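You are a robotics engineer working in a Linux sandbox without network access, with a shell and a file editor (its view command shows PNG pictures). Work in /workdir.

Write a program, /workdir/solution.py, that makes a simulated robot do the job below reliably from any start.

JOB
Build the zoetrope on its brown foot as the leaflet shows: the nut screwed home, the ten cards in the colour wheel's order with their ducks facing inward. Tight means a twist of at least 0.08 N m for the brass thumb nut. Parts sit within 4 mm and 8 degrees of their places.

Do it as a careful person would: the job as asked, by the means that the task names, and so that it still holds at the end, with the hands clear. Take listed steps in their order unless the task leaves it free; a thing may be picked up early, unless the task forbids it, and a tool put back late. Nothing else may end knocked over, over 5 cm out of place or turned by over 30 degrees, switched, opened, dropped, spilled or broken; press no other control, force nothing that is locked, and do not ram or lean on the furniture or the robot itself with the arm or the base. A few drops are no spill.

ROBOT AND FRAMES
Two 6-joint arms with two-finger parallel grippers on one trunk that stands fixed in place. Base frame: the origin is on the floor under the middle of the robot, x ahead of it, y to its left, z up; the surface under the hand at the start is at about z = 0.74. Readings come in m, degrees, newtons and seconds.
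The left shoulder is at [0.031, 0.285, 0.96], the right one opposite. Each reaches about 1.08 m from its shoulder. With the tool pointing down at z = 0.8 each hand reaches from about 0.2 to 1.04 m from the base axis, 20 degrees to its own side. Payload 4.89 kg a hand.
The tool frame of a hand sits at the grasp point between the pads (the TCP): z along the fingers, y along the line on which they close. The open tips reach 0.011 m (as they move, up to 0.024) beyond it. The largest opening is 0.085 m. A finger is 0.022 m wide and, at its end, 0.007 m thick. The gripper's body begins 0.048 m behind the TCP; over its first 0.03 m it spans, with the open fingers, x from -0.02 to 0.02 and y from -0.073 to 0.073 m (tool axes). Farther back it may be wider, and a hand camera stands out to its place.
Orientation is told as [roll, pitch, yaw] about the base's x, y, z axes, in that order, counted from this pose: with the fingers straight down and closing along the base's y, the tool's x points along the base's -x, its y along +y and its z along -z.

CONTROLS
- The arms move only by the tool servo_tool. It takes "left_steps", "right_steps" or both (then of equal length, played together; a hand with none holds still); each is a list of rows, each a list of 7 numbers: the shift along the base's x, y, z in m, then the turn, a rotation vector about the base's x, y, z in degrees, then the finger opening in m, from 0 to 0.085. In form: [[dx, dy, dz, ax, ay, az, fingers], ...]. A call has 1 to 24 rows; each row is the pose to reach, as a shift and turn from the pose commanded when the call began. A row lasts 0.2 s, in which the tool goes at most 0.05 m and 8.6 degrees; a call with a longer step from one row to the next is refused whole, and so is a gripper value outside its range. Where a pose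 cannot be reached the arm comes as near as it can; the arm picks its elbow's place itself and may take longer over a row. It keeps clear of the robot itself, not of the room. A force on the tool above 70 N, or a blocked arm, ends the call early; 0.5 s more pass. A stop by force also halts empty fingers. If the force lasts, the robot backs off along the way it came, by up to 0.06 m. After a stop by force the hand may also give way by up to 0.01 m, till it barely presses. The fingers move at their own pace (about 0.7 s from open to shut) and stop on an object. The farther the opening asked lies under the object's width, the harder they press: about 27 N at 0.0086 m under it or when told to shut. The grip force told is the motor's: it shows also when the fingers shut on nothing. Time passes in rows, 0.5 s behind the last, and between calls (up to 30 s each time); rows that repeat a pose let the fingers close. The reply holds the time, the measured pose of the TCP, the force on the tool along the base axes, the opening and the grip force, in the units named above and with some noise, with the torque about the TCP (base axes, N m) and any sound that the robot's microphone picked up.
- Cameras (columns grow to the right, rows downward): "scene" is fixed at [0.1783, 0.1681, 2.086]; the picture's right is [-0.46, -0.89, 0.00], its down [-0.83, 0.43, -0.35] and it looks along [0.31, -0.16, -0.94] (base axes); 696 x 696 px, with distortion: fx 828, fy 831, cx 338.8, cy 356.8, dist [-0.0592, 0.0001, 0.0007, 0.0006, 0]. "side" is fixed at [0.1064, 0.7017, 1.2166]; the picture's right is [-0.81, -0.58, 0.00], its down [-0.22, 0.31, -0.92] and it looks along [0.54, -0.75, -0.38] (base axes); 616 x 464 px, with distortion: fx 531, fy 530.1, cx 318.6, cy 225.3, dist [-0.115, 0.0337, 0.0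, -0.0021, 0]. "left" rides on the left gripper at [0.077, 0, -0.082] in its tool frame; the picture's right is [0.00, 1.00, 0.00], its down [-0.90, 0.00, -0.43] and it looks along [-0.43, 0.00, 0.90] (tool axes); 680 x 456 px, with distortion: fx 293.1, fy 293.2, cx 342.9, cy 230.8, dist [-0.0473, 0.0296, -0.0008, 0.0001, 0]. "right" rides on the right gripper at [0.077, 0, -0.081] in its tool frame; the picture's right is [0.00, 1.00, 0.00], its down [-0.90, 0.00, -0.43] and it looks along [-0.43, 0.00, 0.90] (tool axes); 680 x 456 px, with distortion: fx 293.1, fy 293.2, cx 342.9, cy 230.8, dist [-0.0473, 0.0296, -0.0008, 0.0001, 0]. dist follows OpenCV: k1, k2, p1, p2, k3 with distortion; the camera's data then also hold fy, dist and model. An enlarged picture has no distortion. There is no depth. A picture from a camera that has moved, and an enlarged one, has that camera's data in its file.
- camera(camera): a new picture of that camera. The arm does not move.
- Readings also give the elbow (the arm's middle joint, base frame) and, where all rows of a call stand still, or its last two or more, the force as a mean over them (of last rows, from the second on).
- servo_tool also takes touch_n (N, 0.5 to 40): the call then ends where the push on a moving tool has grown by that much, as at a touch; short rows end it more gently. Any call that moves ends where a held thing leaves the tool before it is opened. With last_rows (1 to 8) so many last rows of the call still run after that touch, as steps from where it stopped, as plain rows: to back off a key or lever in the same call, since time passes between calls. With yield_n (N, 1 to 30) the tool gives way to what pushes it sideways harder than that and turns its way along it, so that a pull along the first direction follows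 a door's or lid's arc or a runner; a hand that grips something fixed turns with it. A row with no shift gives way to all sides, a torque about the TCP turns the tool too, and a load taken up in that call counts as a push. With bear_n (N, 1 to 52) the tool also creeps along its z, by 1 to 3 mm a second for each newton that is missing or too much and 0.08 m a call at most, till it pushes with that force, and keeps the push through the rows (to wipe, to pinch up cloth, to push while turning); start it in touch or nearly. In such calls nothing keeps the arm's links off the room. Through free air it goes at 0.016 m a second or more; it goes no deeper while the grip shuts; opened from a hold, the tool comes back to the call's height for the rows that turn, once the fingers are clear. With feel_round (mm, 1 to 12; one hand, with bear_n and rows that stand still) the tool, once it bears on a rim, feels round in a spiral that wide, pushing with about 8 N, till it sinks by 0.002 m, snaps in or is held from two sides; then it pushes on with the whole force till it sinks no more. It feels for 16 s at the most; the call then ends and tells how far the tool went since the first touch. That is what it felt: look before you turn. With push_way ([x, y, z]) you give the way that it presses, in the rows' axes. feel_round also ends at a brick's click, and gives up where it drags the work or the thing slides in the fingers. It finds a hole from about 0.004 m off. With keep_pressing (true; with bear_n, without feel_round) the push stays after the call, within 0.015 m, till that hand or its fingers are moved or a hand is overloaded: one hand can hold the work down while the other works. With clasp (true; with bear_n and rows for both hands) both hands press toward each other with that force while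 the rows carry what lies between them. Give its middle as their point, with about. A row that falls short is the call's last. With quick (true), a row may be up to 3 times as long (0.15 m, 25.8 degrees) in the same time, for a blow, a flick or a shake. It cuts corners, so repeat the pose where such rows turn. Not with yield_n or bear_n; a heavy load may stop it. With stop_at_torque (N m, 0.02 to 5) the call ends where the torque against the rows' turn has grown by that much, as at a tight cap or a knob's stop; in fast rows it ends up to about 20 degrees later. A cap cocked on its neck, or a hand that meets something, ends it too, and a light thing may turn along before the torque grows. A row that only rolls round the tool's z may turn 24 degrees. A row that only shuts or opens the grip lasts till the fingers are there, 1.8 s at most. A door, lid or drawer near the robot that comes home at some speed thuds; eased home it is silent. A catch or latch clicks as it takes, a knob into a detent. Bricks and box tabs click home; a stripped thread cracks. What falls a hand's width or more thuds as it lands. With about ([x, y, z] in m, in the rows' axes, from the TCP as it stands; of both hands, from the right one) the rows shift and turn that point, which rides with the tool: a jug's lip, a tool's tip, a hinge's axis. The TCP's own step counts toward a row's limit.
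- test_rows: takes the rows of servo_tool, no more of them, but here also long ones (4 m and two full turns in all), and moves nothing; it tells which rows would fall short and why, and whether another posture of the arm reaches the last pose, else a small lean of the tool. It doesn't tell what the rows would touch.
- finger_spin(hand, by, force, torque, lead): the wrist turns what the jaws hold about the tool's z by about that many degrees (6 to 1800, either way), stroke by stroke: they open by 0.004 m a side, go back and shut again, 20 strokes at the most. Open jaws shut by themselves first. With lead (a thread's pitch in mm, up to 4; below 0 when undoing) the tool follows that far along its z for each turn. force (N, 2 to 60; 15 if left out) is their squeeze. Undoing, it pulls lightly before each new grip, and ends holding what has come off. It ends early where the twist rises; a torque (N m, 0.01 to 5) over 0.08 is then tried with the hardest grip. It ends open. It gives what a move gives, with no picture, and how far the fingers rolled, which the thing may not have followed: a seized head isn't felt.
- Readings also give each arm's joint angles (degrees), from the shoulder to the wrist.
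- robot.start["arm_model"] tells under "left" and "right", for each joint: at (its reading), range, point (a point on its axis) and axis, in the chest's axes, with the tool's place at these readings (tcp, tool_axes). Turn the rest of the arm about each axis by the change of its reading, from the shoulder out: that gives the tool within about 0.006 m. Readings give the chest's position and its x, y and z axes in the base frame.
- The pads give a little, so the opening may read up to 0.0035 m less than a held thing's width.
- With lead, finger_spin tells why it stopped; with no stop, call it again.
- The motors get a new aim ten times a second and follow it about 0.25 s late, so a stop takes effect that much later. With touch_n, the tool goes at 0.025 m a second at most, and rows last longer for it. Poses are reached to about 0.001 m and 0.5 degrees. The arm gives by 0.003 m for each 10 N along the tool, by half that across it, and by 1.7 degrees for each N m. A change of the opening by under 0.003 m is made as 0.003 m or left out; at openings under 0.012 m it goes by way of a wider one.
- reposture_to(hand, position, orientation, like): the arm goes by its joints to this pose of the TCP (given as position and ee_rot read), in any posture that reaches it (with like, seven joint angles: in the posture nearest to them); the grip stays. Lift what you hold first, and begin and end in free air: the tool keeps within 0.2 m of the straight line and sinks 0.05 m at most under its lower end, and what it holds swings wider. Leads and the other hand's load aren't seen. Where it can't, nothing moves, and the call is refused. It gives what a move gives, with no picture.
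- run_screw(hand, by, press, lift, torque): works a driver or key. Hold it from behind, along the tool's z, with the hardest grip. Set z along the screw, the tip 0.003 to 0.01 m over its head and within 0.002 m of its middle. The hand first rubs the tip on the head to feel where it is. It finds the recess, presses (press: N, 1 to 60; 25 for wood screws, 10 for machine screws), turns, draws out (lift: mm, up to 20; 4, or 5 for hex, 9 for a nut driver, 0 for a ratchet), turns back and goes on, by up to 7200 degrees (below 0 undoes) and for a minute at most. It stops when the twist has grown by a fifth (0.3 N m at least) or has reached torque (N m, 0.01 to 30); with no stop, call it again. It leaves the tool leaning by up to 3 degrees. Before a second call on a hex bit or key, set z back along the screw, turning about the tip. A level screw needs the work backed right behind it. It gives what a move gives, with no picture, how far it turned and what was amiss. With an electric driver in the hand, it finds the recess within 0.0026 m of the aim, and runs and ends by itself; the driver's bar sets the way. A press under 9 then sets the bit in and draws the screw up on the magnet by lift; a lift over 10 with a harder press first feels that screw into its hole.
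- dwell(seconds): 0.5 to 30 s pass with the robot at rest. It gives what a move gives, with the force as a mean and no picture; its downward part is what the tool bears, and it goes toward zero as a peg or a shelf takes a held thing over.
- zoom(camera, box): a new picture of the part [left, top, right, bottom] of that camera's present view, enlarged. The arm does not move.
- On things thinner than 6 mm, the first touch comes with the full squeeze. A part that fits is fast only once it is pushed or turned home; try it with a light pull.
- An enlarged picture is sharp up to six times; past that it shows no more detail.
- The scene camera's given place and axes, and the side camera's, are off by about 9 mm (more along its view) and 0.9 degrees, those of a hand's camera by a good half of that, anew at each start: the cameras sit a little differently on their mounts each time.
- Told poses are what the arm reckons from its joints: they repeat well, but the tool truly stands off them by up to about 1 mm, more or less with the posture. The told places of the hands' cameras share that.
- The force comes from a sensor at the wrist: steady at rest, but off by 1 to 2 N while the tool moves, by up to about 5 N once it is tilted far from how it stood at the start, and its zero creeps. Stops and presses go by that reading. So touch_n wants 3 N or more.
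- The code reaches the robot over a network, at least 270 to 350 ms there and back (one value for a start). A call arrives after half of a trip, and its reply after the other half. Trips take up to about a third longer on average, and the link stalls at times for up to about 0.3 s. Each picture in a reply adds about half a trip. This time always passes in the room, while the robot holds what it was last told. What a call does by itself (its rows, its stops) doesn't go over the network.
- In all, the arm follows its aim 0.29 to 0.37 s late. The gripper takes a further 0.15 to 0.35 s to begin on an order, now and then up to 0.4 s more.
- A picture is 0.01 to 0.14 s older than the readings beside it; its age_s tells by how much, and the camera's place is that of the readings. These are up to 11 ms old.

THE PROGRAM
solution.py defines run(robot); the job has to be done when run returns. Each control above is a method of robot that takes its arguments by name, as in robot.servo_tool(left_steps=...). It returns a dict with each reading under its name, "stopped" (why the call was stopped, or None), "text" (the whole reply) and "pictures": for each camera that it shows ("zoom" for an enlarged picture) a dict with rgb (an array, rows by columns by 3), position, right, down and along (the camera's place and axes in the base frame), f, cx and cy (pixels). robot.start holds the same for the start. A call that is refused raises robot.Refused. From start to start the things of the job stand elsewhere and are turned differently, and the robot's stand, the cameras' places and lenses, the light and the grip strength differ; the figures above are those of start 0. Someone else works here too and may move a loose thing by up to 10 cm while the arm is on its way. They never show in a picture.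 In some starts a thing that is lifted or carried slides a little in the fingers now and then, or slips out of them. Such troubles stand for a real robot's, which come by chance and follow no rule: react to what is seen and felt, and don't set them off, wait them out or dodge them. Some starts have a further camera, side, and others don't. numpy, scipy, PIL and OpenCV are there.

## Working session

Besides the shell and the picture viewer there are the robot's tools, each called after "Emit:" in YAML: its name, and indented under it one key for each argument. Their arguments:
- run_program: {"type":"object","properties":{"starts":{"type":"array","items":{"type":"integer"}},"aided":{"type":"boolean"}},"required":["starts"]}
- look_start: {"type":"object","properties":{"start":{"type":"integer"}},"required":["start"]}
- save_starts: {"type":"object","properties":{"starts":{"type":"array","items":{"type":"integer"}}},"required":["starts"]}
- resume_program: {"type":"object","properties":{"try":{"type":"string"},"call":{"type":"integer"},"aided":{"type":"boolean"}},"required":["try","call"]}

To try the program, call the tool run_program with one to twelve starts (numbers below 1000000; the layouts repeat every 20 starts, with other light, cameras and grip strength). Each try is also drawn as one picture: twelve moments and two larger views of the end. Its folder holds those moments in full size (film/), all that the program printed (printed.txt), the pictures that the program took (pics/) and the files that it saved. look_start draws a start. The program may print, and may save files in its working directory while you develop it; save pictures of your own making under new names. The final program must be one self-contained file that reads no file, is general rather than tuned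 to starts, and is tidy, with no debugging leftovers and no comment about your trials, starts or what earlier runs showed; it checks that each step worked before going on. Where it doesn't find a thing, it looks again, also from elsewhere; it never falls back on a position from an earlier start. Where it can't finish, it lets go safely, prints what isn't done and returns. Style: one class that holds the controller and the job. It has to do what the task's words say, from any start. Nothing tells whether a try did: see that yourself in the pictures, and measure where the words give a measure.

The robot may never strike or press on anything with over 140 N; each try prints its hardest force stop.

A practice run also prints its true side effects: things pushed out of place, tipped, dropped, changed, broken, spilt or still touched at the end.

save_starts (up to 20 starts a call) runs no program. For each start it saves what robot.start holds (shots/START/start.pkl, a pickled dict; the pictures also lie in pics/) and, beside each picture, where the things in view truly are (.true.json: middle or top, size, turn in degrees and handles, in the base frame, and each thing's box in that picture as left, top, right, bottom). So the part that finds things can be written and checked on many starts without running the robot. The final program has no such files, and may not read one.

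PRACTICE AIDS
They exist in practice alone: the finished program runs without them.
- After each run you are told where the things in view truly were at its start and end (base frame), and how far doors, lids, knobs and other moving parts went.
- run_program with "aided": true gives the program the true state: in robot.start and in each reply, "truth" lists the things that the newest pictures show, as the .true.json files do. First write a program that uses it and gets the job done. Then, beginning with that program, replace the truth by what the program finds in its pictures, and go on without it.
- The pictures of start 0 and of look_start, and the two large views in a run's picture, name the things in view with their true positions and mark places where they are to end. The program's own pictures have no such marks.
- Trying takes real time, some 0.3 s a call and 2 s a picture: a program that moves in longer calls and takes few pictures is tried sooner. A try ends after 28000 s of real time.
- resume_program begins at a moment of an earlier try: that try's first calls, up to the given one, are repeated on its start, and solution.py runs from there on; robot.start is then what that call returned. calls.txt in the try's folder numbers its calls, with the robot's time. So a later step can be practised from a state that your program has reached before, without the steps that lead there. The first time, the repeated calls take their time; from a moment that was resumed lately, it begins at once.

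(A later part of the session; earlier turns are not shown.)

```bash
cd /workdir/runs; for s in 401 407 408 409; do echo == $s; tail -22 015_start$s/dbg.txt | cut -c1-220; done
```

```text
== 401
plan disc left [-14.   0.  -0.] cost -0.53 clear 98.3 spare 383
   cand disc [([-115.0, 181.0], np.float64(0.0), 0.7), ([-211.0, 109.0], np.float64(-0.016), 0.16), ([-165.0, 75.0], np.float64(0.0), 0.16)]
[76 158s] l measure disc [-114.9  180.9   -0.2] tilt 0.3 share 0.63 [0.61 0.63 0.07] | tcp [-114.6  180.7  100.2] [-13.8   0.2  -0.5] F [0.3, 0.3, 0.1] w 0.044
[79 167s] l gripped disc | tcp [-114.6  180.6   40.8] [-13.8   0.1  -0.3] F [-0.4, 0.3, 1.8] w 0.0268
[82 172s] l held disc [ -0.9  -0.3  -0.5   0.   -0.  -12.2] share 0.58 | tcp [-60.5   0.6 162.6] [-24.8   0.2  -0.3] F [0.2, 0.5, -1.5] w 0.026
[87 181s] l brought [-0.23 -0.34 -0.11] | tcp [-60.3  -0.3 144.4] [-24.8   0.2  -0.3] F [0.1, -0.2, -0.7] w 0.026
[89 189s] l lowered 40.3 | tcp [-59.5  -0.5  81.8] [-24.8   0.2  -0.3] F [0.0, -0.4, -0.8] w 0.026
[94 195s] l spindle [-60.97   0.28 101.  ] share 0.50 | tcp [  8.3 -41.9 153.1] [-30.3   0.    0. ] F [0.2, 0.0, 0.2] w 0.0848
[94 195s] l on spindle disc [-60.8   0.6  68.4] tilt 1.1 share 0.46 | tcp [  8.3 -41.9 153.1] [-30.3   0.    0. ] F [0.2, 0.0, 0.2] w 0.0848
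plan disc right [30.  0.  0.] cost 1.10 clear 18.0 spare 191
[99 210s] r gripped disc | tcp [-60.5  -0.3 109.6] [30.2 -0.1  0. ] F [0.9, -2.3, 0.4] w 0.008
plan disc right [30.  0.  0.] cost 1.10 clear 18.0 spare 191
[105 221s] r gripped disc | tcp [-60.5  -0.2 109.6] [30.1  0.3 -0.3] F [1.1, -2.0, 0.8] w 0.008
plan disc right [30.  0.  0.] cost 1.10 clear 18.0 spare 191
[111 233s] r gripped disc | tcp [-60.5  -0.4 109.4] [30.3  0.1 -0.5] F [1.1, -2.2, 1.0] w 0.008
plan disc right [30.  0.  0.] cost 1.10 clear 18.0 spare 191
[117 245s] r gripped disc | tcp [-60.7  -0.1 110.3] [30.2 -0.2  0. ] F [1.3, -2.2, 1.1] w 0.008
plan disc right [30.  0.  0.] cost 1.10 clear 18.0 spare 191
[123 257s] r gripped disc | tcp [-60.8  -0.2 109.3] [29.8  0.2 -0.2] F [1.0, -0.9, 0.5] w 0.008
Stopped: the disc could not be mounted
Not done: disc, washer, nut, tightening, red card, orange card, yellow card, green card, teal card, blue card, purple card, pink card, brown card, white card, band
real 244 calls 127
== 407
[386 819s] r ANOMALY pink | tcp [ -69.  -115.8  167.7] [19.  -1.4  0. ] F [0.4, -0.4, 0.1] w 0.018
CHEAT 390 right [15. -0. 12.] -35.0 {'red': [162.0, 0.0], 'orange': [126.0, 0.0], 'yellow': [91.0, 0.0], 'green': [55.0, -4.0], 'teal': [19.0, -4.0], 'blue': [-17.0, 0.0], 'purple': [-53.0, -4.0]}
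[397 841s] r gripped card | tcp [ -99.9 -234.7   70.5] [89.6  0.2 -0.3] F [1.1, -0.6, -0.1] w 0.0
[399 845s] r ANOMALY pink | tcp [-100.1 -234.7  120.4] [90.1 -0.4  0.2] F [0.8, -0.8, -1.3] w 0.018
CHEAT 403 right [90.  0. 12.] -35.0 {'red': [162.0, 0.0], 'orange': [126.0, 0.0], 'yellow': [91.0, 0.0], 'green': [55.0, -4.0], 'teal': [19.0, -4.0], 'blue': [-17.0, 0.0], 'purple': [-53.0, -4.0]}
[411 871s] r gripped card | tcp [-100.3 -234.8   70.7] [90.2  0.1  0. ] F [0.5, -0.1, -0.3] w 0.0
[413 875s] r ANOMALY pink | tcp [ -99.8 -236.   120.5] [90.2  0.1  0. ] F [0.5, -1.6, -0.8] w 0.018
CHEAT 417 right [90. -0. 12.] -35.0 {'red': [162.0, 0.0], 'orange': [126.0, 0.0], 'yellow': [91.0, 0.0], 'green': [55.0, -4.0], 'teal': [19.0, -4.0], 'blue': [-17.0, 0.0], 'purple': [-53.0, -4.0]}
[425 901s] r gripped card | tcp [ -99.5 -235.    70.8] [89.7  0.  -0.1] F [0.4, -0.3, 0.0] w 0.0
[427 905s] r ANOMALY pink | tcp [-100.1 -234.9  120. ] [90.2  0.  -0.1] F [0.4, -0.6, -0.4] w 0.018
CHEAT 431 right [90. -0. 12.] -35.0 {'red': [162.0, 0.0], 'orange': [126.0, 0.0], 'yellow': [91.0, 0.0], 'green': [55.0, -4.0], 'teal': [19.0, -4.0], 'blue': [-17.0, 0.0], 'purple': [-53.0, -4.0]}
[439 931s] r gripped card | tcp [ -99.5 -235.1   70.3] [90.  -0.2  0. ] F [0.8, -1.1, -0.2] w 0.0
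[441 935s] r ANOMALY pink | tcp [-100.2 -234.3  120.7] [90.   0.3  0.1] F [0.1, -0.4, -1.0] w 0.018
CHEAT 445 right [90. -0. 12.] -35.0 {'red': [162.0, 0.0], 'orange': [126.0, 0.0], 'yellow': [91.0, 0.0], 'green': [55.0, -4.0], 'teal': [19.0, -4.0], 'blue': [-17.0, 0.0], 'purple': [-53.0, -4.0]}
[453 961s] r gripped card | tcp [-100.3 -235.4   70.6] [89.9  0.1  0. ] F [0.5, -0.6, -0.2] w 0.0
[455 965s] r ANOMALY pink | tcp [-100.  -235.1  120.7] [89.9  0.1  0. ] F [1.1, -0.3, -0.7] w 0.018
CHEAT 459 right [90. -0. 12.] -35.0 {'red': [162.0, 0.0], 'orange': [126.0, 0.0], 'yellow': [91.0, 0.0], 'green': [55.0, -4.0], 'teal': [19.0, -4.0], 'blue': [-17.0, 0.0], 'purple': [-53.0, -4.0]}
[467 991s] r gripped card | tcp [ -99.4 -234.8   70.8] [89.7 -0.2  0.2] F [0.0, 0.1, -0.1] w 0.0
[469 995s] r ANOMALY pink | tcp [-100.3 -235.2  120.6] [90.2  0.3 -0.3] F [0.4, -0.6, -0.8] w 0.018
Stopped: the cards could not all be put in
Not done: pink card, brown card, white card, band
real 1012 calls 471
== 408
   seen pink [0.5337 0.1296] 0.14
[393 806s] r gripped card | tcp [ -24.8 -205.1   70.7] [90.   0.2 -0.4] F [-1.0, 0.3, 0.6] w 0.0024
[395 812s] r STOP stopped in row 15 (right hand): the held thing left the tool; the commanded pose is now the measured one | tcp [ -53.5 -102.6  167.2] [13.6 -2.1  0.3] F [-0.9, 0.6, 0.2] w 0.0
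[396 814s] r ANOMALY brown | tcp [ -53.6 -102.5  167. ] [13.7 -2.   0.3] F [-0.9, 0.0, 0.2] w 0.0178
CHEAT 400 right [15. -0. 12.] 36.0 {'red': [-162.0, 0.0], 'orange': [162.0, 0.0], 'yellow': [126.0, 0.0], 'green': [90.0, 0.0], 'teal': [55.0, -4.0], 'blue': [18.0, 0.0], 'purple': [-18.0, 0.0], 'pink': [-54.0, -3.0]}
[407 835s] r gripped card | tcp [ -24.6 -204.4   70.3] [90.1 -0.1 -0.3] F [-1.2, 0.7, 0.2] w 0.0
[409 839s] r ANOMALY brown | tcp [ -25.1 -205.6  120.8] [89.6 -0.   0.1] F [-0.7, 0.6, 0.0] w 0.0178
CHEAT 413 right [90.  0. 12.] 36.0 {'red': [-162.0, 0.0], 'orange': [162.0, 0.0], 'yellow': [126.0, 0.0], 'green': [90.0, 0.0], 'teal': [55.0, -4.0], 'blue': [18.0, 0.0], 'purple': [-18.0, 0.0], 'pink': [-54.0, -3.0]}
[421 865s] r gripped card | tcp [ -25.1 -204.6   70.7] [89.8  0.   0.3] F [-1.1, 0.1, 0.1] w 0.0
[423 868s] r ANOMALY brown | tcp [ -25.4 -205.3  120.8] [90.3  0.1  0. ] F [-0.8, 0.1, 0.3] w 0.0178
CHEAT 427 right [90. -0. 12.] 36.0 {'red': [-162.0, 0.0], 'orange': [162.0, 0.0], 'yellow': [126.0, 0.0], 'green': [90.0, 0.0], 'teal': [55.0, -4.0], 'blue': [18.0, 0.0], 'purple': [-18.0, 0.0], 'pink': [-54.0, -3.0]}
[435 894s] r gripped card | tcp [ -25.  -205.1   70.7] [90.2 -0.3  0. ] F [-1.6, 0.3, 0.2] w 0.0
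[437 897s] r ANOMALY brown | tcp [ -25.2 -205.1  120.1] [89.7  0.2  0.1] F [-1.4, 0.0, 0.5] w 0.0178
CHEAT 441 right [90.  0. 12.] 36.0 {'red': [-162.0, 0.0], 'orange': [162.0, 0.0], 'yellow': [126.0, 0.0], 'green': [90.0, 0.0], 'teal': [55.0, -4.0], 'blue': [18.0, 0.0], 'purple': [-18.0, 0.0], 'pink': [-54.0, -3.0]}
[449 923s] r gripped card | tcp [ -25.5 -205.2   70.2] [90.  -0.1  0.1] F [-1.2, 0.6, 0.8] w 0.0
[451 927s] r ANOMALY brown | tcp [ -24.6 -204.6  120.6] [90.   0.2 -0.2] F [-1.2, 0.3, 0.1] w 0.0178
CHEAT 455 right [90.  0. 12.] 36.0 {'red': [-162.0, 0.0], 'orange': [162.0, 0.0], 'yellow': [126.0, 0.0], 'green': [90.0, 0.0], 'teal': [55.0, -4.0], 'blue': [18.0, 0.0], 'purple': [-18.0, 0.0], 'pink': [-54.0, -3.0]}
[463 953s] r gripped card | tcp [ -25.2 -205.2   70.3] [89.8 -0.1  0.4] F [-0.8, 0.3, 0.1] w 0.0
[465 956s] r ANOMALY brown | tcp [ -24.9 -205.6  120.7] [89.7  0.  -0.3] F [-0.9, 0.2, 0.0] w 0.0178
Stopped: the cards could not all be put in
Not done: brown card, white card, band
real 978 calls 467
== 409
[311 638s] r brought [ 0.5  -0.26 -0.27] | tcp [-60.2 -64.1 122.3] [-0.8 -2.4  0.6] F [-0.1, 0.2, 0.7] w 0.0024
[312 640s] r STOP stopped in row 5 (right hand): the force on the tool changed by as much as was asked; the commanded pose now l | tcp [-60.6 -63.3 118.7] [-0.8 -2.3  0.6] F [-0.7, 1.0, 1.7] w 0.0024
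[312 640s] r in slot [0.1 0.8 8.2] | tcp [-60.6 -63.3 118.7] [-0.8 -2.3  0.6] F [-0.7, 1.0, 1.7] w 0.0024
[316 644s] r drum [-59.2  -1.2  40. ] yaw 0.0 tilt 0.0 share 0.71 | tcp [-61.3 -83.4 138.8] [-0.8 -2.4  0.6] F [-0.1, 0.0, 0.6] w 0.0024
[317 644s] r card [-0.1 -0.   0.4  0.1 -0.   0. ] share 0.75 | tcp [-61.3 -83.4 138.8] [-0.8 -2.4  0.6] F [-0.1, 0.0, 0.6] w 0.0024
[322 655s] r brought [ 0.47  0.24 -0.42] | tcp [-60.3 -63.8 121.7] [-0.8 -2.4  0.6] F [0.0, -0.2, 1.2] w 0.0024
[323 656s] r STOP stopped in row 5 (right hand): the force on the tool changed by as much as was asked; the commanded pose now l | tcp [-60.9 -63.5 118.1] [-0.8 -2.4  0.6] F [-0.3, 0.2, 0.0] w 0.0024
[323 656s] r in slot [-0.1  0.7  8. ] | tcp [-60.9 -63.5 118.1] [-0.8 -2.4  0.6] F [-0.3, 0.2, 0.0] w 0.0024
[327 660s] r drum [-59.2  -1.2  39.9] yaw 0.1 tilt 0.1 share 0.74 | tcp [-61.2 -83.9 137.9] [-1.3 -2.4  0.5] F [-0.2, 0.2, 0.7] w 0.0024
[328 660s] r card [-0.  -0.  -0.   0.1  0.1 -0. ] share 0.76 | tcp [-61.2 -83.9 137.9] [-1.3 -2.4  0.5] F [-0.2, 0.2, 0.7] w 0.0024
[331 668s] r brought [-0.16 -0.24 -0.02] | tcp [-61.  -64.2 122. ] [-1.3 -2.4  0.5] F [-0.3, 0.1, 0.9] w 0.0024
[332 670s] r STOP stopped in row 5 (right hand): the force on the tool changed by as much as was asked; the commanded pose now l | tcp [-60.8 -63.7 118.8] [-1.3 -2.3  0.6] F [-0.3, 0.9, -0.4] w 0.0024
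[332 670s] r in slot [-0.1  0.5  8.8] | tcp [-60.8 -63.7 118.8] [-1.3 -2.3  0.6] F [-0.3, 0.9, -0.4] w 0.0024
[336 673s] r drum [-59.2  -1.1  40. ] yaw -0.4 tilt 0.1 share 0.74 | tcp [-61.5 -83.  138.2] [-0.8 -2.5  0.7] F [-0.1, -0.3, 0.8] w 0.0024
[337 673s] r card [ 0.  -0.   0.5  0.  -0.1  0. ] share 0.74 | tcp [-61.5 -83.  138.2] [-0.8 -2.5  0.7] F [-0.1, -0.3, 0.8] w 0.0024
[340 681s] r brought [-0.31 -0.21 -0.04] | tcp [-61.5 -64.  121.6] [-0.8 -2.5  0.7] F [-0.1, -0.1, 0.7] w 0.0024
[341 682s] r STOP stopped in row 4 (right hand): the force on the tool changed by as much as was asked; the commanded pose now l | tcp [-61.4 -64.1 120.2] [-0.8 -2.5  0.6] F [-0.5, -0.2, 0.7] w 0.0024
[341 682s] r in slot [-0.1 -0.3 10.5] | tcp [-61.4 -64.1 120.2] [-0.8 -2.5  0.6] F [-0.5, -0.2, 0.7] w 0.0024
Stopped: a card would not go into its slot
[344 691s] r STOP stopped in row 12 (right hand): the force on the tool changed by as much as was asked; the commanded pose now  | tcp [ 79.7 -37.3  66.4] [-0.8 -2.5  0.6] F [-0.2, 0.4, 1.5] w 0.0024
Not done: orange card, yellow card, green card, teal card, blue card, purple card, pink card, brown card, white card, band
real 772 calls 348
```

```bash
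cd /workdir/runs; sed -n '/plan nut/,$p' 015_start409/dbg.txt | head -60 | cut -c1-260; echo; grep -n "ANOMALY\|STOP.*left the" 015_start407/dbg.txt | head -5 | cut -c1-200
```

```text
plan nut left [-15.  -0.   0.] cost -0.47 clear 23.2 spare 116
[128 260s] l measure nut [120.  156.   -0.1] tilt 0.0 share 0.88 [0.88] | tcp [120.3 156.   89. ] [-14.7   0.1  -0. ] F [-0.7, -0.6, 1.2] w 0.0412
[131 267s] l gripped nut | tcp [120.2 156.2  28.8] [-14.7   0.1  -0. ] F [0.4, -0.4, 1.3] w 0.0256
[135 272s] l held nut [ 0.4  0.1 -0.5 -0.   0.1  0. ] share 0.81 | tcp [-58.7  -0.7 149.3] [-30.2  -0.3   0. ] F [0.2, -0.1, -0.1] w 0.0256
[139 280s] l brought [-0.24  0.01 -0.31] | tcp [-59.8  -0.5 132.1] [-30.2  -0.3   0. ] F [-0.8, -0.1, 0.8] w 0.0256
[140 282s] l STOP stopped in row 7 (left hand): the force on the tool changed by as much as was asked; the commanded pose now li | tcp [-59.3  -0.9 124.3] [-30.2  -0.2  -0.1] F [1.3, -0.7, 1.7] w 0.0256
[141 284s] l lowered 94.9 | tcp [-59.2  -0.8 124.3] [-30.1  -0.3  -0.1] F [-0.1, -0.7, -0.9] w 0.0256
[146 289s] l spindle [-59.63  -0.77 101.  ] share 1.00 | tcp [  6.1 -38.4 154.2] [-30.2   0.1   0.1] F [-0.4, -0.9, 0.8] w 0.0853
[146 289s] l on spindle nut [-59.6  -0.8  95.9] tilt 0.0 share 0.96 | tcp [  6.1 -38.4 154.2] [-30.2   0.1   0.1] F [-0.4, -0.9, 0.8] w 0.0853
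[151 302s] l brought [0.15 0.39 0.08] | tcp [-59.5  -0.4 121.6] [107.6  -0.1  -0.2] F [-0.7, -0.7, 1.3] w 0.036
[156 318s] l brought [ 0.24  0.09 -0.32] | tcp [-59.4  -0.7 121.2] [107.4  -0.1   0.1] F [-0.4, -0.7, 0.1] w 0.036
[161 336s] l brought [-0.05 -0.11  0.08] | tcp [-59.7  -0.9 121.6] [107.3  -0.3   0.2] F [-0.2, -0.6, 0.4] w 0.036
[166 353s] l brought [ 0.05 -0.01 -0.02] | tcp [-59.6  -0.8 121.5] [107.5  -0.2   0.4] F [-0.3, -0.7, 0.3] w 0.0364
[171 370s] l brought [ 0.04  0.39 -0.32] | tcp [-59.6  -0.4 121.2] [107.4  -0.2   0.7] F [0.6, -0.9, 0.5] w 0.0364
[176 386s] l brought [ 0.35 -0.31  0.07] | tcp [-59.3  -1.1 121.6] [107.8  -0.4   0.1] F [0.0, -1.3, 0.3] w 0.0356
[182 405s] l brought [ 0.55 -0.11  0.17] | tcp [-59.1  -0.9 121.7] [107.4  -0.4   0.3] F [-0.7, -0.5, 0.1] w 0.036
[187 422s] l brought [ 0.34 -0.11 -0.92] | tcp [-59.3  -0.9 120.6] [107.5  -0.7   0.1] F [0.3, -0.7, -0.3] w 0.036
[189 430s] l STOP stopped in row 21 (left hand): the torque grew by the amount asked; the commanded pose is now the measured one | tcp [-59.7  -2.  119.9] [-104.7    0.6    0.4] F [0.0, -0.8, 0.8] w 0.0252
[192 436s] l brought [-0.15  0.19  0.18] | tcp [-59.8  -0.6 121.7] [107.7  -0.6  -0.1] F [-0.7, -1.4, 0.2] w 0.0364
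[197 444s] l tight [0.11 0.12 0.13 0.13] | tcp [-59.3  -0.6 121.6] [101.3  -0.7   0.1] F [-1.1, 0.9, 6.9] w 0.0252
[202 450s] l spindle [-59.12  -0.7  101.  ] share 1.00 | tcp [-79.4  72.1 154. ] [104.9  -0.2  -0.1] F [-0.8, -0.8, 0.1] w 0.0853
[202 450s] l on spindle nut [-59.1  -0.7  88.4] tilt 0.0 share 0.64 | tcp [-79.4  72.1 154. ] [104.9  -0.2  -0.1] F [-0.8, -0.8, 0.1] w 0.0853
wheel ['red', 'orange', 'yellow', 'green', 'teal', 'blue', 'purple', 'pink', 'brown', 'white'] 0.05
CHEAT 207 right [ 0.  0. 12.] -97.0 {}
[214 476s] r gripped card | tcp [  50.  -175.5   70.1] [89.8 -0.1  0.3] F [1.2, -0.4, 0.8] w 0.0024
[218 482s] r drum [-59.   -1.   39.9] yaw -0.4 tilt 0.1 share 0.74 | tcp [-43.1 -82.8 137.7] [11.3 -2.1 -0.1] F [0.1, -0.1, 0.7] w 0.0024
[219 482s] r card [ 2.  -0.   1.5  0.1 -0.6  0.1] share 0.72 | tcp [-43.1 -82.8 137.7] [11.3 -2.1 -0.1] F [0.1, -0.1, 0.7] w 0.0024
[223 491s] r brought [ 0.2   0.34 -0.61] | tcp [-48.8 -62.3 120.7] [10.3 -2.8  0.3] F [0.0, -0.1, 0.9] w 0.0024
[224 493s] r STOP stopped in row 6 (right hand): the force on the tool changed by as much as was asked; the commanded pose now l | tcp [-48.5 -62.5 116. ] [10.3 -2.7  0.4] F [-0.5, 0.8, 0.5] w 0.0024
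[224 493s] r in slot [0.4 0.4 6.7] | tcp [-48.5 -62.5 116. ] [10.3 -2.7  0.4] F [-0.5, 0.8, 0.5] w 0.0024
[228 497s] r drum [-59.1  -1.   39.9] yaw -0.4 tilt 0.1 share 0.73 | tcp [-44.7 -82.9 137.4] [10.8 -2.3  0.5] F [-0.2, 0.5, 0.8] w 0.0024
[229 497s] r card [ 0.  -0.   0.1  0.1 -0.   0. ] share 0.72 | tcp [-44.7 -82.9 137.4] [10.8 -2.3  0.5] F [-0.2, 0.5, 0.8] w 0.0024
[232 505s] r brought [ 0.02 -0.02  0.3 ] | tcp [-48.8 -63.3 121.5] [10.8 -2.3  0.5] F [0.5, -0.3, 1.0] w 0.0024
[233 506s] r STOP stopped in row 5 (right hand): the force on the tool changed by as much as was asked; the commanded pose now l | tcp [-48.9 -62.9 118.7] [10.8 -2.2  0.5] F [0.4, 0.9, 1.0] w 0.0024
[233 506s] r in slot [-0.   0.6  9.5] | tcp [-48.9 -62.9 118.7] [10.8 -2.2  0.5] F [0.4, 0.9, 1.0] w 0.0024
[237 510s] r drum [-59.1  -1.2  39.9] yaw -0.3 tilt 0.1 share 0.74 | tcp [-44.3 -82.9 137.1] [11.3 -2.2  0.8] F [0.1, 0.1, 0.6] w 0.0024
[238 510s] r card [ 0.1 -0.   0.1  0.1  0.   0. ] share 0.71 | tcp [-44.3 -82.9 137.1] [11.3 -2.2  0.8] F [0.1, 0.1, 0.6] w 0.0024
[242 519s] r brought [ 0.09 -0.37 -0.13] | tcp [-48.4 -63.7 121. ] [10.2 -2.3  0.8] F [-0.2, -0.1, 0.7] w 0.0024
[243 521s] r STOP stopped in row 4 (right hand): the force on the tool changed by as much as was asked; the commanded pose now l | tcp [-48.6 -63.  118.2] [10.3 -2.   0.8] F [-0.5, 0.5, 1.2] w 0.0024
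[243 521s] r in slot [-0.   0.8  9.1] | tcp [-48.6 -63.  118.2] [10.3 -2.   0.8] F [-0.5, 0.5, 1.2] w 0.0024
[247 525s] r drum [-59.   -1.1  40. ] yaw -0.8 tilt 0.1 share 0.75 | tcp [-44.  -83.2 137.1] [10.8 -2.5  0.7] F [0.1, -0.4, 0.7] w 0.0024
[248 525s] r card [ 0.1 -0.  -0.5  0.  -0.   0. ] share 0.71 | tcp [-44.  -83.2 137.1] [10.8 -2.5  0.7] F [0.1, -0.4, 0.7] w 0.0024
[252 534s] r brought [ 0.26  0.11 -0.08] | tcp [-49.6 -63.2 121.6] [10.3 -2.4  0.2] F [-0.2, -0.2, 0.3] w 0.0024
[253 536s] r STOP stopped in row 7 (right hand): the force on the tool changed by as much as was asked; the commanded pose now l | tcp [-49.9 -62.7 115. ] [10.3 -2.3  0.3] F [-0.6, 0.5, -0.2] w 0.0024
[253 536s] r in slot [-0.   1.   5.3] | tcp [-49.9 -62.7 115. ] [10.3 -2.3  0.3] F [-0.6, 0.5, -0.2] w 0.0024
[257 540s] r drum [-59.1  -1.1  39.9] yaw -0.7 tilt 0.1 share 0.74 | tcp [-44.8 -82.4 137. ] [10.8 -2.6  0.8] F [-0.1, -0.2, 0.8] w 0.0024
[258 540s] r card [-0.2 -0.   0.1  0.   0.   0. ] share 0.72 | tcp [-44.8 -82.4 137. ] [10.8 -2.6  0.8] F [-0.1, -0.2, 0.8] w 0.0024
[263 550s] r brought [-0.64  0.68  0.22] | tcp [-49.6 -62.2 121.6] [10.3 -2.6  0.8] F [0.0, 0.0, 0.7] w 0.0024
[264 554s] r STOP stopped in row 10 (right hand): the force on the tool changed by as much as was asked; the commanded pose now  | tcp [-49.6 -62.1 109.1] [10.3 -2.5  0.8] F [-0.3, 0.5, 1.2] w 0.0024
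[264 554s] r in slot [-0.4  1.5 -0.2] | tcp [-49.6 -62.1 109.1] [10.3 -2.5  0.8] F [-0.3, 0.5, 1.2] w 0.0024
   seen red [ 1.1289 -0.2566] 0.19
[268 560s] r ANOMALY red | tcp [-74.4 -59.1 151.2] [-13.8  -2.5   0.6] F [-0.6, -0.2, -0.4] w 0.0127
CHEAT 272 right [-15.  -0.  12.] -122.0 {'red': [-104.0, -4.0]}
[277 576s] r brought [ 0.11 -0.14  0.59] | tcp [-74.2 -61.9 126. ] [-14.   -2.2   0.1] F [0.1, 0.1, 0.9] w 0.0239
[278 577s] r pinched -104 | tcp [-74.2 -61.8 126. ] [-14.   -2.1   0.1] F [-0.2, 0.8, 0.8] w 0.0024
CHEAT 284 right [31.  0. 12.] -73.0 {'red': [-55.0, 0.0]}
[292 608s] r gripped card | tcp [ -99.8 -295.    70.7] [90.3  0.2  0.2] F [-0.6, 0.0, 0.8] w 0.0024
[296 614s] r drum [-59.1  -1.2  40. ] yaw 0.1 tilt 0.0 share 0.74 | tcp [-61.3 -84.2 140.2] [-0.8 -2.2  0.1] F [0.0, 0.0, 1.2] w 0.0024
[297 614s] r card [ 1.3 -0.   1.2  0.1 -0.5  0. ] share 0.72 | tcp [-61.3 -84.2 140.2] [-0.8 -2.2  0.1] F [0.0, 0.0, 1.2] w 0.0024
[300 622s] r brought [0.05 0.29 0.6 ] | tcp [-61.1 -64.  123. ] [-0.8 -2.2  0.1] F [0.0, 0.0, 0.9] w 0.0024

83:[265 590s] r ANOMALY yellow | tcp [-74.4 -59.8 150.5] [-13.6  -2.5  -0.2] F [0.2, -0.2, -0.3] w 0.0128
124:[385 817s] r STOP stopped in row 13 (right hand): the held thing left the tool; the commanded pose is now the measured one | tcp [ -69.  -115.8  167.7] [19.  -1.5  0. ] F [0.3, -0.6, 0.1] w 0.0
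125:[386 819s] r ANOMALY pink | tcp [ -69.  -115.8  167.7] [19.  -1.4  0. ] F [0.4, -0.4, 0.1] w 0.018
128:[399 845s] r ANOMALY pink | tcp [-100.1 -234.7  120.4] [90.1 -0.4  0.2] F [0.8, -0.8, -1.3] w 0.018
131:[413 875s] r ANOMALY pink | tcp [ -99.8 -236.   120.5] [90.2  0.1  0. ] F [0.5, -1.6, -0.8] w 0.018
```

```bash
cd /workdir/runs; sed -n '/plan nut/,$p' 015_start416/dbg.txt | cut -c1-200 | sed 's/| tcp.*F/| F/'
```

```text
plan nut left [-15.  -0.   0.] cost -0.37 clear 30.7 spare 81
[126 255s] l measure nut [142.  123.   -0.1] tilt 0.0 share 0.92 [0.92] | F [0.7, -0.6, -0.2] w 0.0412
[129 262s] l gripped nut | F [1.0, -0.4, 0.6] w 0.026
[133 267s] l held nut [ 0.5 -0.5 -0.3  0.   0.1 -0. ] share 0.82 | F [0.5, 0.1, -0.3] w 0.026
[138 276s] l brought [-0.19 -0.57 -0.15] | F [0.9, -0.3, -0.8] w 0.026
[140 279s] l lowered 94.9 | F [1.4, -1.1, 0.6] w 0.026
[145 284s] l spindle [-61.02   0.39 101.  ] share 0.53 | F [0.1, 0.3, -0.6] w 0.0851
[145 284s] l on spindle nut [-61.1   0.3  94.7] tilt 0.0 share 0.71 | F [0.1, 0.3, -0.6] w 0.0851
[152 300s] l brought [ 0.01  0.23 -0.3 ] | F [0.8, -0.6, -0.9] w 0.0367
[157 314s] l brought [-0.39  0.33 -0.2 ] | F [1.5, 0.4, -0.3] w 0.0364
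[162 329s] l brought [ 0.21  0.13 -0.7 ] | F [0.7, -0.3, -0.5] w 0.0364
[167 344s] l brought [-0.19 -0.07 -0.6 ] | F [0.9, -0.8, -0.3] w 0.0356
[172 360s] l brought [-0.39  0.03  0.  ] | F [1.3, -0.1, -0.6] w 0.0356
[177 375s] l brought [-0.29 -0.07  0.  ] | F [1.2, -0.6, -0.7] w 0.0364
[182 391s] l brought [0.01 0.23 0.1 ] | F [0.9, 0.0, 0.1] w 0.0364
[188 408s] l brought [0.11 0.53 0.3 ] | F [0.4, -0.3, -0.8] w 0.0364
[190 417s] l STOP stopped in row 20 (left hand): the torque grew by the amount asked; the commanded pose is now the measured one | F [1.1, -0.5, 0.7] w 0
[193 423s] l brought [ 0.21 -0.07  0.2 ] | F [1.0, -0.7, -0.6] w 0.0356
[198 431s] l tight [0.1  0.12 0.12 0.14] | F [-1.5, 0.3, 8.3] w 0.026
[203 437s] l spindle [-60.36  -0.04 101.  ] share 0.72 | F [0.3, -0.6, 0.4] w 0.0848
[203 437s] l on spindle nut [-60.3   0.   88.9] tilt 0.0 share 0.71 | F [0.3, -0.6, 0.4] w 0.0848
wheel ['red', 'orange', 'yellow', 'green', 'teal', 'blue', 'purple', 'pink', 'brown', 'white'] 0.1
CHEAT 208 right [-0.  0. 12.] -69.0 {}
[215 462s] r gripped card | F [0.2, -0.2, 0.0] w 0.0025
[219 468s] r drum [-60.2  -0.1  39.9] yaw 0.2 tilt 0.1 share 0.76 | F [-0.2, -0.7, -0.2] w 0.0025
[220 468s] r card [-1.1  0.  -0.6  0.   0.4  0.1] share 0.83 | F [-0.2, -0.7, -0.2] w 0.0025
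[225 478s] r brought [-0.11  0.38 -0.27] | F [0.0, -0.4, 0.1] w 0.0025
[226 480s] r STOP stopped in row 6 (right hand): the force on the tool changed by as much as was asked; the commanded pose now l | F [0.3, -0.5, 0.5] w 0.0025
[226 480s] r in slot [-0.6  0.8  8.4] | F [0.3, -0.5, 0.5] w 0.0025
[230 484s] r drum [-60.4   0.4  39.8] yaw 0.2 tilt 0.1 share 0.78 | F [-0.2, -0.2, 0.1] w 0.0025
[231 484s] r card [ 0.3 -0.   0.3  0.   0.   0.1] share 0.87 | F [-0.2, -0.2, 0.1] w 0.0025
[235 492s] r brought [-0.07  0.16 -0.41] | F [0.5, -0.5, 0.6] w 0.0025
[236 494s] r STOP stopped in row 6 (right hand): the force on the tool changed by as much as was asked; the commanded pose now l | F [-0.6, -0.7, -0.1] w 0.002
[236 494s] r in slot [ 0.5 -0.5  6.9] | F [-0.6, -0.7, -0.1] w 0.0025
[240 498s] r drum [-60.4   0.3  40. ] yaw 0.1 tilt 0.1 share 0.77 | F [0.2, -0.5, -0.2] w 0.0025
[241 498s] r card [-0.   0.  -0.1  0.  -0.   0. ] share 0.86 | F [0.2, -0.5, -0.2] w 0.0025
[246 507s] r brought [ 0.62 -0.1   0.22] | F [-0.2, -0.5, 0.4] w 0.0025
[247 510s] r STOP stopped in row 11 (right hand): the force on the tool changed by as much as was asked; the commanded pose now  | F [0.2, -1.1, -0.3] w 0.0025
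[247 510s] r in slot [ 0.  -0.6  0.9] | F [0.2, -1.1, -0.3] w 0.0025
   seen red [ 1.1335 -0.218 ] 0.17
[256 527s] r gripped card | F [-1.1, 0.0, 0.5] w 0.0025
[260 534s] r drum [-60.7   0.2  40. ] yaw 0.6 tilt 0.1 share 0.77 | F [0.1, 0.2, 0.7] w 0.0025
[261 534s] r card [ 0.1  0.  -0.7  0.   0.1  0.1] share 0.86 | F [0.1, 0.2, 0.7] w 0.0025
[264 540s] r brought [ 0.21 -0.14  0.2 ] | F [0.3, -0.5, 0.1] w 0.0025
[265 544s] r in slot [ 0.5 -0.7 -1.5] | F [0.6, -2.6, 1.2] w 0.0025
   seen orange [ 0.668  -0.8709] 0.16
[274 560s] r gripped card | F [-1.0, 0.0, 0.4] w 0.0025
[278 566s] r drum [-60.9   0.3  39.9] yaw 0.9 tilt 0.1 share 0.75 | F [-0.1, -0.1, 0.3] w 0.0025
[279 566s] r card [-0.6 -0.1 -0.3  0.1  0.4  0. ] share 0.87 | F [-0.1, -0.1, 0.3] w 0.0025
[284 576s] r brought [-0.47 -0.43  0.11] | F [0.2, -0.1, 0.3] w 0.0025
[285 579s] r in slot [-0.1 -0.8 -1.4] | F [0.2, -0.5, 0.0] w 0.0025
   seen yellow [ 0.3423 -2.0826] 1.14
[289 586s] r ANOMALY yellow | F [0.6, -0.6, -0.9] w 0.0129
CHEAT 293 right [30. -0. 12.] 36.0 {'red': [18.0, 0.0], 'orange': [-18.0, 0.0], 'yellow': [-54.0, -2.0]}
[300 606s] r gripped card | F [-1.8, -0.4, 0.2] w 0.0025
[304 612s] r drum [-60.8   0.2  39.9] yaw 0.0 tilt 0.1 share 0.68 | F [0.1, -0.2, -0.1] w 0.0025
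[305 612s] r card [ 0.1  0.  -0.8  0.   0.1 -0.1] share 0.85 | F [0.1, -0.2, -0.1] w 0.0025
[308 619s] r brought [-0.04 -0.24  0.15] | F [0.2, -0.4, 0.5] w 0.0025
[309 622s] r STOP stopped in row 10 (right hand): the force on the tool changed by as much as was asked; the commanded pose now  | F [0.6, -0.2, 0.2] w 0.0025
[309 622s] r in slot [-0.2 -0.6  2.2] | F [0.6, -0.2, 0.2] w 0.0025
   seen green [-0.5286 -0.8041] 0.13
[318 638s] r gripped card | F [-0.1, -0.1, 0.1] w 0.0025
[322 645s] r drum [-60.6   0.4  39.9] yaw 0.7 tilt 0.1 share 0.65 | F [0.4, -0.1, 0.0] w 0.0025
[323 645s] r card [-0.6  0.  -0.8  0.   0.2  0.1] share 0.84 | F [0.4, -0.1, 0.0] w 0.0025
[326 652s] r brought [0.13 0.09 0.14] | F [0.1, -0.5, 0.1] w 0.0025
[327 654s] r STOP stopped in row 7 (right hand): the force on the tool changed by as much as was asked; the commanded pose now l | F [0.1, -2.8, -1.3] w 0.0025
[327 654s] r in slot [-0.1 -0.7  6.1] | F [0.1, -2.8, -1.3] w 0.0025
[331 657s] r drum [-60.6   0.5  40. ] yaw 0.6 tilt 0.1 share 0.65 | F [-0.1, -0.5, 0.2] w 0.0025
[332 657s] r card [-0.2  0.  -0.   0.   0.1  0. ] share 0.87 | F [-0.1, -0.5, 0.2] w 0.0025
[336 666s] r brought [-0.36  0.18  0.02] | F [-0.2, -0.1, 0.4] w 0.0025
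[337 668s] r STOP stopped in row 8 (right hand): the force on the tool changed by as much as was asked; the commanded pose now l | F [0.3, -1.0, 0.4] w 0.0025
[337 668s] r in slot [ 0.6 -1.1  3.7] | F [0.3, -1.0, 0.4] w 0.0025
[341 672s] r drum [-60.5   0.5  39.9] yaw 0.2 tilt 0.1 share 0.66 | F [0.5, 0.0, -0.5] w 0.0025
[342 672s] r card [ 0.2 -0.   0.5  0.  -0.   0. ] share 0.86 | F [0.5, 0.0, -0.5] w 0.0025
[346 680s] r brought [-0.02 -0.17  0.06] | F [0.2, 0.2, -0.2] w 0.0025
[347 683s] r in slot [ 0.  -0.9 -1.1] | F [0.5, -0.6, 0.5] w 0.0025
   seen teal [-0.862 -0.136] 0.1
[356 700s] r gripped card | F [-0.6, -0.3, 0.2] w 0.0025
[360 706s] r drum [-60.5   0.5  39.9] yaw 0.4 tilt 0.1 share 0.63 | F [-0.3, 0.1, 0.5] w 0.0025
[361 706s] r card [ 0.7  0.  -0.7  0.  -0.2  0.1] share 0.85 | F [-0.3, 0.1, 0.5] w 0.0025
[364 713s] r brought [ 0.05  0.14 -0.62] | F [-0.1, -0.3, -0.2] w 0.0025
[365 715s] r STOP stopped in row 6 (right hand): the force on the tool changed by as much as was asked; the commanded pose now l | F [0.0, -0.3, 0.7] w 0.0025
[365 715s] r in slot [0.2 0.3 8.2] | F [0.0, -0.3, 0.7] w 0.0025
[369 718s] r drum [-60.4   0.5  40. ] yaw 0.6 tilt 0.1 share 0.63 | F [0.4, -0.1, -0.3] w 0.0025
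[370 718s] r card [-0.4  0.   0.3  0.   0.   0.1] share 0.83 | F [0.4, -0.1, -0.3] w 0.0025
[373 725s] r brought [-0.26  0.05 -0.18] | F [0.5, -0.2, -0.1] w 0.0025
[374 728s] r in slot [ 0.6 -0.5 -1.4] | F [0.4, -1.7, 0.7] w 0.0025
   seen blue [-0.5253  0.3246] 0.1
[383 745s] r gripped card | F [-0.1, 0.0, 0.6] w 0.0025
[387 751s] r drum [-60.7   0.5  40. ] yaw 0.8 tilt 0.1 share 0.58 | F [0.1, -0.3, -0.5] w 0.0025
[388 751s] r card [ 0.1  0.1 -0.9  0.  -0.1  0.1] share 0.84 | F [0.1, -0.3, -0.5] w 0.0025
[393 761s] r brought [-0.28 -0.53  0.69] | F [0.1, 0.2, -0.3] w 0.0025
[394 764s] r in slot [-0.1 -0.7 -1.5] | F [0.2, -1.0, 0.1] w 0.0025
   seen purple [0.4553 0.5309] 0.13
[398 770s] r ANOMALY purple | F [0.4, -0.4, -0.9] w 0.0129
CHEAT 402 right [-15.  -0.  12.] 130.0 {'red': [112.0, 0.0], 'orange': [76.0, 0.0], 'yellow': [40.0, -4.0], 'green': [4.0, 0.0], 'teal': [-32.0, 0.0], 'blue': [-68.0, 4.0], 'purple': [-104.0, -3.0]}
[409 788s] r brought [-0.26 -0.01 -0.34] | F [-0.2, -0.2, -0.5] w 0.0244
[410 790s] r pinched -104 | F [-0.1, -0.8, 0.0] w 0.0025
CHEAT 416 right [30. -0. 12.] -179.0 {'red': [163.0, 0.0], 'orange': [128.0, 0.0], 'yellow': [92.0, -4.0], 'green': [56.0, 0.0], 'teal': [20.0, 0.0], 'blue': [-17.0, 4.0], 'purple': [-53.0, -3.0]}
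[423 816s] r gripped card | F [0.2, 0.3, 0.4] w 0.0025
[427 822s] r drum [-60.9   0.4  40.1] yaw 0.3 tilt 0.1 share 0.57 | F [-0.3, 0.1, 0.2] w 0.0025
[428 822s] r card [-0.7  0.1 -1.   0.   0.4  0.1] share 0.83 | F [-0.3, 0.1, 0.2] w 0.0025
[431 829s] r brought [0.01 0.14 0.06] | F [0.2, -0.2, -0.5] w 0.0025
[432 831s] r STOP stopped in row 6 (right hand): the force on the tool changed by as much as was asked; the commanded pose now l | F [0.1, -0.7, -0.7] w 0.0025
[432 831s] r in slot [ 0.4 -0.4  5.9] | F [0.1, -0.7, -0.7] w 0.0025
[436 835s] r drum [-60.7   0.5  40. ] yaw 0.5 tilt 0.1 share 0.54 | F [0.2, -0.3, 0.0] w 0.0025
[437 835s] r card [-0.   0.1  0.3  0.  -0.1  0.1] share 0.83 | F [0.2, -0.3, 0.0] w 0.0025
[440 842s] r brought [ 0.12 -0.26 -0.51] | F [-0.2, -0.5, -0.1] w 0.0025
[441 844s] r STOP stopped in row 9 (right hand): the force on the tool changed by as much as was asked; the commanded pose now l | F [0.4, -0.9, -1.1] w 0.0025
[441 844s] r in slot [ 0.4 -0.6  2.2] | F [0.4, -0.9, -1.1] w 0.0025
   seen pink [0.5001 0.1362] 0.1
[450 861s] r gripped card | F [-1.2, -0.5, 0.0] w 0.0025
[454 868s] r drum [-60.4   0.6  40. ] yaw 0.5 tilt 0.0 share 0.50 | F [0.3, 0.6, 0.0] w 0.0025
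[455 868s] r card [-0.9  0.  -0.5  0.   0.1  0. ] share 0.83 | F [0.3, 0.6, 0.0] w 0.0025
[460 878s] r brought [-0.49  0.39 -0.17] | F [-0.4, -0.4, -0.5] w 0.0025
[461 880s] r STOP stopped in row 6 (right hand): the force on the tool changed by as much as was asked; the commanded pose now l | F [-0.1, -0.3, -0.3] w 0.002
[461 880s] r in slot [-0.3 -0.6  6. ] | F [-0.1, -0.3, -0.3] w 0.0025
[465 883s] r drum [-60.5   0.7  39.9] yaw 0.3 tilt 0.1 share 0.50 | F [-0.2, -0.3, -0.2] w 0.0025
[466 883s] r card [ 0.1  0.  -0.2  0.   0.   0.1] share 0.84 | F [-0.2, -0.3, -0.2] w 0.0025
[469 890s] r brought [-0.11 -0.04 -0.21] | F [-0.3, -0.4, -0.3] w 0.0025
[470 893s] r in slot [-0.2 -0.5 -1.6] | F [-0.1, 0.4, -0.7] w 0.0025
   seen brown [ 0.4177 -0.4789] 0.07
[479 910s] r gripped card | F [-0.2, -0.4, 0.1] w 0.0025
[483 916s] r drum [-60.7   0.9  40.1] yaw 2.3 tilt 0.8 share 0.32 | F [-0.1, -0.2, -0.4] w 0.0025
[484 916s] r card [-0.4  0.1 -0.6  0.  -0.   0.1] share 0.80 | F [-0.1, -0.2, -0.4] w 0.0025
[489 926s] r brought [ 0.81 -0.52  0.33] | F [-0.3, 0.0, 0.1] w 0.0025
[490 928s] r STOP stopped in row 7 (right hand): the force on the tool changed by as much as was asked; the commanded pose now l | F [-0.2, -0.5, -0.7] w 0.002
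[490 928s] r in slot [ 0.7 -0.6  6.4] | F [-0.2, -0.5, -0.7] w 0.0025
[494 932s] r drum [-60.5   0.7  40. ] yaw 2.2 tilt 0.2 share 0.41 | F [0.2, 0.3, 0.1] w 0.0025
[495 932s] r card [-0.2  0.1 -0.6  0.  -0.   0.1] share 0.79 | F [0.2, 0.3, 0.1] w 0.0025
[499 940s] r brought [-0.14  0.11  0.43] | F [0.3, -0.2, -0.4] w 0.0025
[500 943s] r in slot [-0.7 -0.9 -1.2] | F [0.3, -0.8, 0.0] w 0.0025
   seen white [ 0.0166 -0.0728] 0.07
CHEAT 507 right [ 0.  0. 12.] -106.0 {'red': [-124.0, 0.0], 'orange': [-161.0, 0.0], 'yellow': [164.0, -4.0], 'green': [128.0, -4.0], 'teal': [93.0, 0.0], 'blue': [57.0, -4.0], 'purple': [21.0, 0.0], 
CHEAT 510 right [ 0. -0. 12.] -106.0 {'red': [-124.0, 0.0], 'orange': [-161.0, 0.0], 'yellow': [164.0, -4.0], 'green': [128.0, -4.0], 'teal': [93.0, 0.0], 'blue': [57.0, -4.0], 'purple': [21.0, 0.0], 
[515 964s] r brought [-0.03  0.19 -0.08] | F [0.2, -0.3, 0.0] w 0.0241
[516 966s] r pinched -52 | F [0.6, -0.1, -0.3] w 0.0025
CHEAT 521 right [45.  0. 12.] -106.0 {'red': [-124.0, 0.0], 'orange': [-161.0, 0.0], 'yellow': [164.0, -4.0], 'green': [128.0, -4.0], 'teal': [93.0, 0.0], 'blue': [57.0, -4.0], 'purple': [21.0, 0.0], 
[523 977s] l measure band [106.9 333.    0.1] tilt 0.7 share 0.74 [0.74] | F [0.9, -1.4, -0.5] w 0.0848
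plan band left [-10.   0.  -1.] cost -0.99 clear 97.9 spare 178
[526 984s] l measure band [107.1 333.3   0.2] tilt 0.3 share 0.78 [0.78] | F [1.2, -1.1, 0.6] w 0.0244
[529 990s] l gripped band | F [0.5, -1.5, 0.3] w 0.0
   cand band [([42.0, 256.0], np.float64(0.0), 0.61), ([114.0, 134.0], np.float64(0.0), 0.38)]
[533 995s] l measure band [ 42.2 257.6  -0.6] tilt 1.3 share 0.84 [0.02 0.84 0.04] | F [1.2, -0.6, -0.1] w 0.0851
plan band left [-0. -1.  1.] cost -0.77 clear 54.6 spare 242
[535 999s] l measure band [ 42.2 257.7   0.2] tilt 0.6 share 0.83 [0.83] | F [0.9, -1.1, 0.6] w 0.0235
[538 1006s] l gripped band | F [1.2, -1.4, 0.3] w 0.0028
[544 1014s] l band held [ 0.5 -0.   1.2 -0.9 -0.5 -0. ] [-59.8  -0.4 140.1] tilt 1.1 share 0.69 | F [1.7, -1.0, -0.4] w 0.0028
[547 1017s] l band held [ 0.  0. -0. -0.  0. -0.] [-59.7   0.1 138.7] tilt 0.1 share 0.71 | F [1.5, -1.0, 0.2] w 0.0028
[552 1026s] l brought [0.49 0.32 0.13] | F [1.5, -1.7, 0.3] w 0.0028
[555 1029s] l band held [ 0.1  0.  -0.2 -0.3  0.4 -0. ] [-59.3   0.2 104.6] tilt 0.5 share 0.60 | F [0.4, -1.2, -0.2] w 0.0028
[563 1040s] r band on drum [-57.6   1.7  55.9] tilt 0.4 share 0.32 | F [0.1, 0.6, 0.1] w 0.0848
CHEAT 567 right [ 0. -0. 12.] -106.0 {'red': [-124.0, 0.0], 'orange': [-161.0, -4.0], 'yellow': [163.0, 0.0], 'green': [128.0, -4.0], 'teal': [93.0, 0.0], 'blue': [57.0, -4.0], 'purple': [21.0, 0.0], 
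The zoetrope is built.
real 1136 calls 569
```

```bash
cd /workdir/dev; grep -n "def insert_card" -A48 sol012.py | head -90; grep -n "def set_card" -A40 sol012.py | head -70; cat calls.py
```

```text
1163:    def set_card(self, colour, watch, way, last):
1164-        hand, place = "right", self.rack[colour]
1165-        held = pose([0, 0, CARD_HEIGHT - CARD_PINCH + tip_reach(0)], DOWN)
1166-        tool = place @ inverse(held)
1167-        self.opening[hand] = 0.016
1168-        self.travel(hand, shifted(tool, 0.03 * UP), 0.155, settle=2, apart=0.15)
1169-        self.look(hand)
1170-        self.move(hand, tool, step=0.005, touch_n=4)
1171-        self.set_fingers(hand, 0.0)
1172-        self.say(hand, 'gripped', colour)  #DBG
1173-        held[2, 3] = self.tool(hand)[2, 3] - RACK_FLOOR
1174-        del self.rack[colour]
1175-        if self.move(hand, shifted(self.tool(hand), 0.016 * UP), step=0.005, settle=0):  #DBG
1176-            self.look(hand)  #DBG
1177-        drum = pose(self.axis + PARTS["disc"].seat * UP, turn(way))
1178-        outside = shifted(self.slot_pose(drum, way), 0.022 * UP + 0.02 * heading(way)) @ inverse(held)
1179-        self.travel(hand, outside, RACK_FLOOR + CARD_HEIGHT + 0.008 + held[2, 3], settle=2, apart=0.15)
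1180-        for _ in range(4):
1181-            if self.width(hand) < 0.001:  #DBG
1182-                self.look(hand); self.look('left'); self.opening[hand] = WIDE; self.travel(hand, tool_pose([-0.03, -0.22, 0.2])); self.look(hand); raise RuntimeError('card lost ' + colour)  #DBG
1183-            view = self.look(hand)
1184-            slot = self.slot_pose(self.measure_drum(hand, view), way)
1185-            held = self.measure_card(watch, held)
1186-            self.bring(hand, held, slot @ pose([0, 0, 0.012]), 0.008)
1187-            self.move(hand, self.tool(hand) @ held @ pose([0, 0, -0.0135]) @ inverse(held), step=0.0015, touch_n=3)
1188-            depth = (inverse(slot) @ self.tool(hand) @ held)[2, 3]
1189-            self.say(hand, 'in slot %.1f' % (depth * 1000))  #DBG
1190-            if depth < 0.002:
1191-                break
1192-            self.move(hand, shifted(self.tool(hand), 0.012 * UP), settle=2)
1193-        else:
1194-            raise RuntimeError(f"the {colour} card would not go into its slot")
1195-        if not last:
1196-            here, pivot = self.tool(hand), pose(self.axis)
1197-            swing = -90 - (bearing(slot[:3, 3] - self.axis) - 36)
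1198-            self.play(hand, [pivot @ pose(rotation=turn(swing * share)) @ inverse(pivot) @ here
1199-                             for share in np.r_[(1 - np.cos(np.linspace(0, np.pi, 11)[1:])) / 2, 1]])
1200-            self.say(hand, 'swung')  #DBG
1201-        self.set_fingers(hand, 0.013)
1202-        self.move(hand, self.tool(hand) @ pose([0, 0, -0.032]), step=0.012, settle=0)
1203-
1204:    def set_cards(self):
1205-        order = self.read_wheel()
1206-        self.travel("right", self.viewpoint("right", self.axis + [-0.05, -0.07, 0.25]), settle=2)
1207-        drum = self.measure_drum("right", self.look("right"))
1208-        way = bearing(self.slot_pose(drum, -90)[:3, 3] - self.axis)
1209-        watch = self.watch_from("left")
1210-        for colour in order:
1211-            self.set_card(colour, watch, way, colour == order[-1])
1212-            way = -90
1213-
1214-    # ------------------------------------------------------------ band
1215-
1216-    def set_band(self):
1217-        hand, held = self.pick("band")
1218-        other = HANDS[1 - HANDS.index(hand)]
1219-        watch = self.watch_from(other)
1220-        goal = self.level_goal(hand, held, self.axis + (CARD_TOPS + 0.016) * UP)
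1221-        tool = goal @ inverse(held)
1222-        self.travel(hand, tool, tool[2, 3], settle=2, apart=0.1)
1223-        for _ in range(2):
1224-            view = self.look(hand)
1225-            place, _, share = fit_band([view, self.close_up(other, watch, goal[:3, 3], 0.1)], view.tool @ held, [0.01, 0.01, 0.01, 8, 8, 1e-3])
1226-            self.say(hand, 'band held', (six_of(inverse(view.tool @ held) @ place) * [1e3, 1e3, 1e3, 57.3, 57.3, 57.3]).round(1), 'share %.2f' % share)  #DBG
1227-            held = inverse(view.tool) @ place
1228-            self.move(hand, goal @ inverse(held), settle=2)
1229-        self.bring(hand, held, shifted(goal, -0.013 * UP))
1230-        room = apply(self.tool(hand), [0, 0, tip_reach(0)])[2] - CARD_TOPS - 0.0015
1231-        self.move(hand, shifted(self.tool(hand), -room * UP), step=0.002, touch_n=3)
1232-        self.say(hand, 'band down', (self.tool(hand) @ held)[:3, 3])  #DBG
import sys; sys.path.insert(0,'/workdir/dev')
from harness import *
L=read_log(sys.argv[1]+'/log.pkl'); h=sys.argv[2]; a,b=int(sys.argv[3]),int(sys.argv[4]); name=sys.argv[5] if len(sys.argv)>5 else 'xx'; idx=int(sys.argv[6]) if len(sys.argv)>6 else 0
F=[t for t in L[0][2]['truth'] if 'picture card' in t['name']]
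C=np.array([np.median([t['centre'][0] for t in F])+.025,np.median([t['centre'][1] for t in F])+.235,.756])
for k in range(a,b+1):
    n,kw,r=L[k]
    if n=='zoom': continue
    st=kw.get(h+'_steps'); T=[t for t in r.get('truth') or [] if name in t['name']]
    print(k,'n%d'%len(st) if st else '-',(np.array(st[-1][:3])*1000).round(1) if st else '',{a:b for a,b in kw.items() if 'steps' not in a},'->',((np.array(r[h+'_position'])-C)*1000).round(1),r[h+'_ee_rot'][2],'F',r[h+'_wrist_force'],'Tz',r[h+'_ft_torque'][2],r[h+'_grip_width'],(r['stopped'] or '')[:17],(((np.array(T[idx]['centre'])-C)*1000).round(),T[idx]['yaw'],T[idx]['tilt']) if len(T)>idx else '')
```

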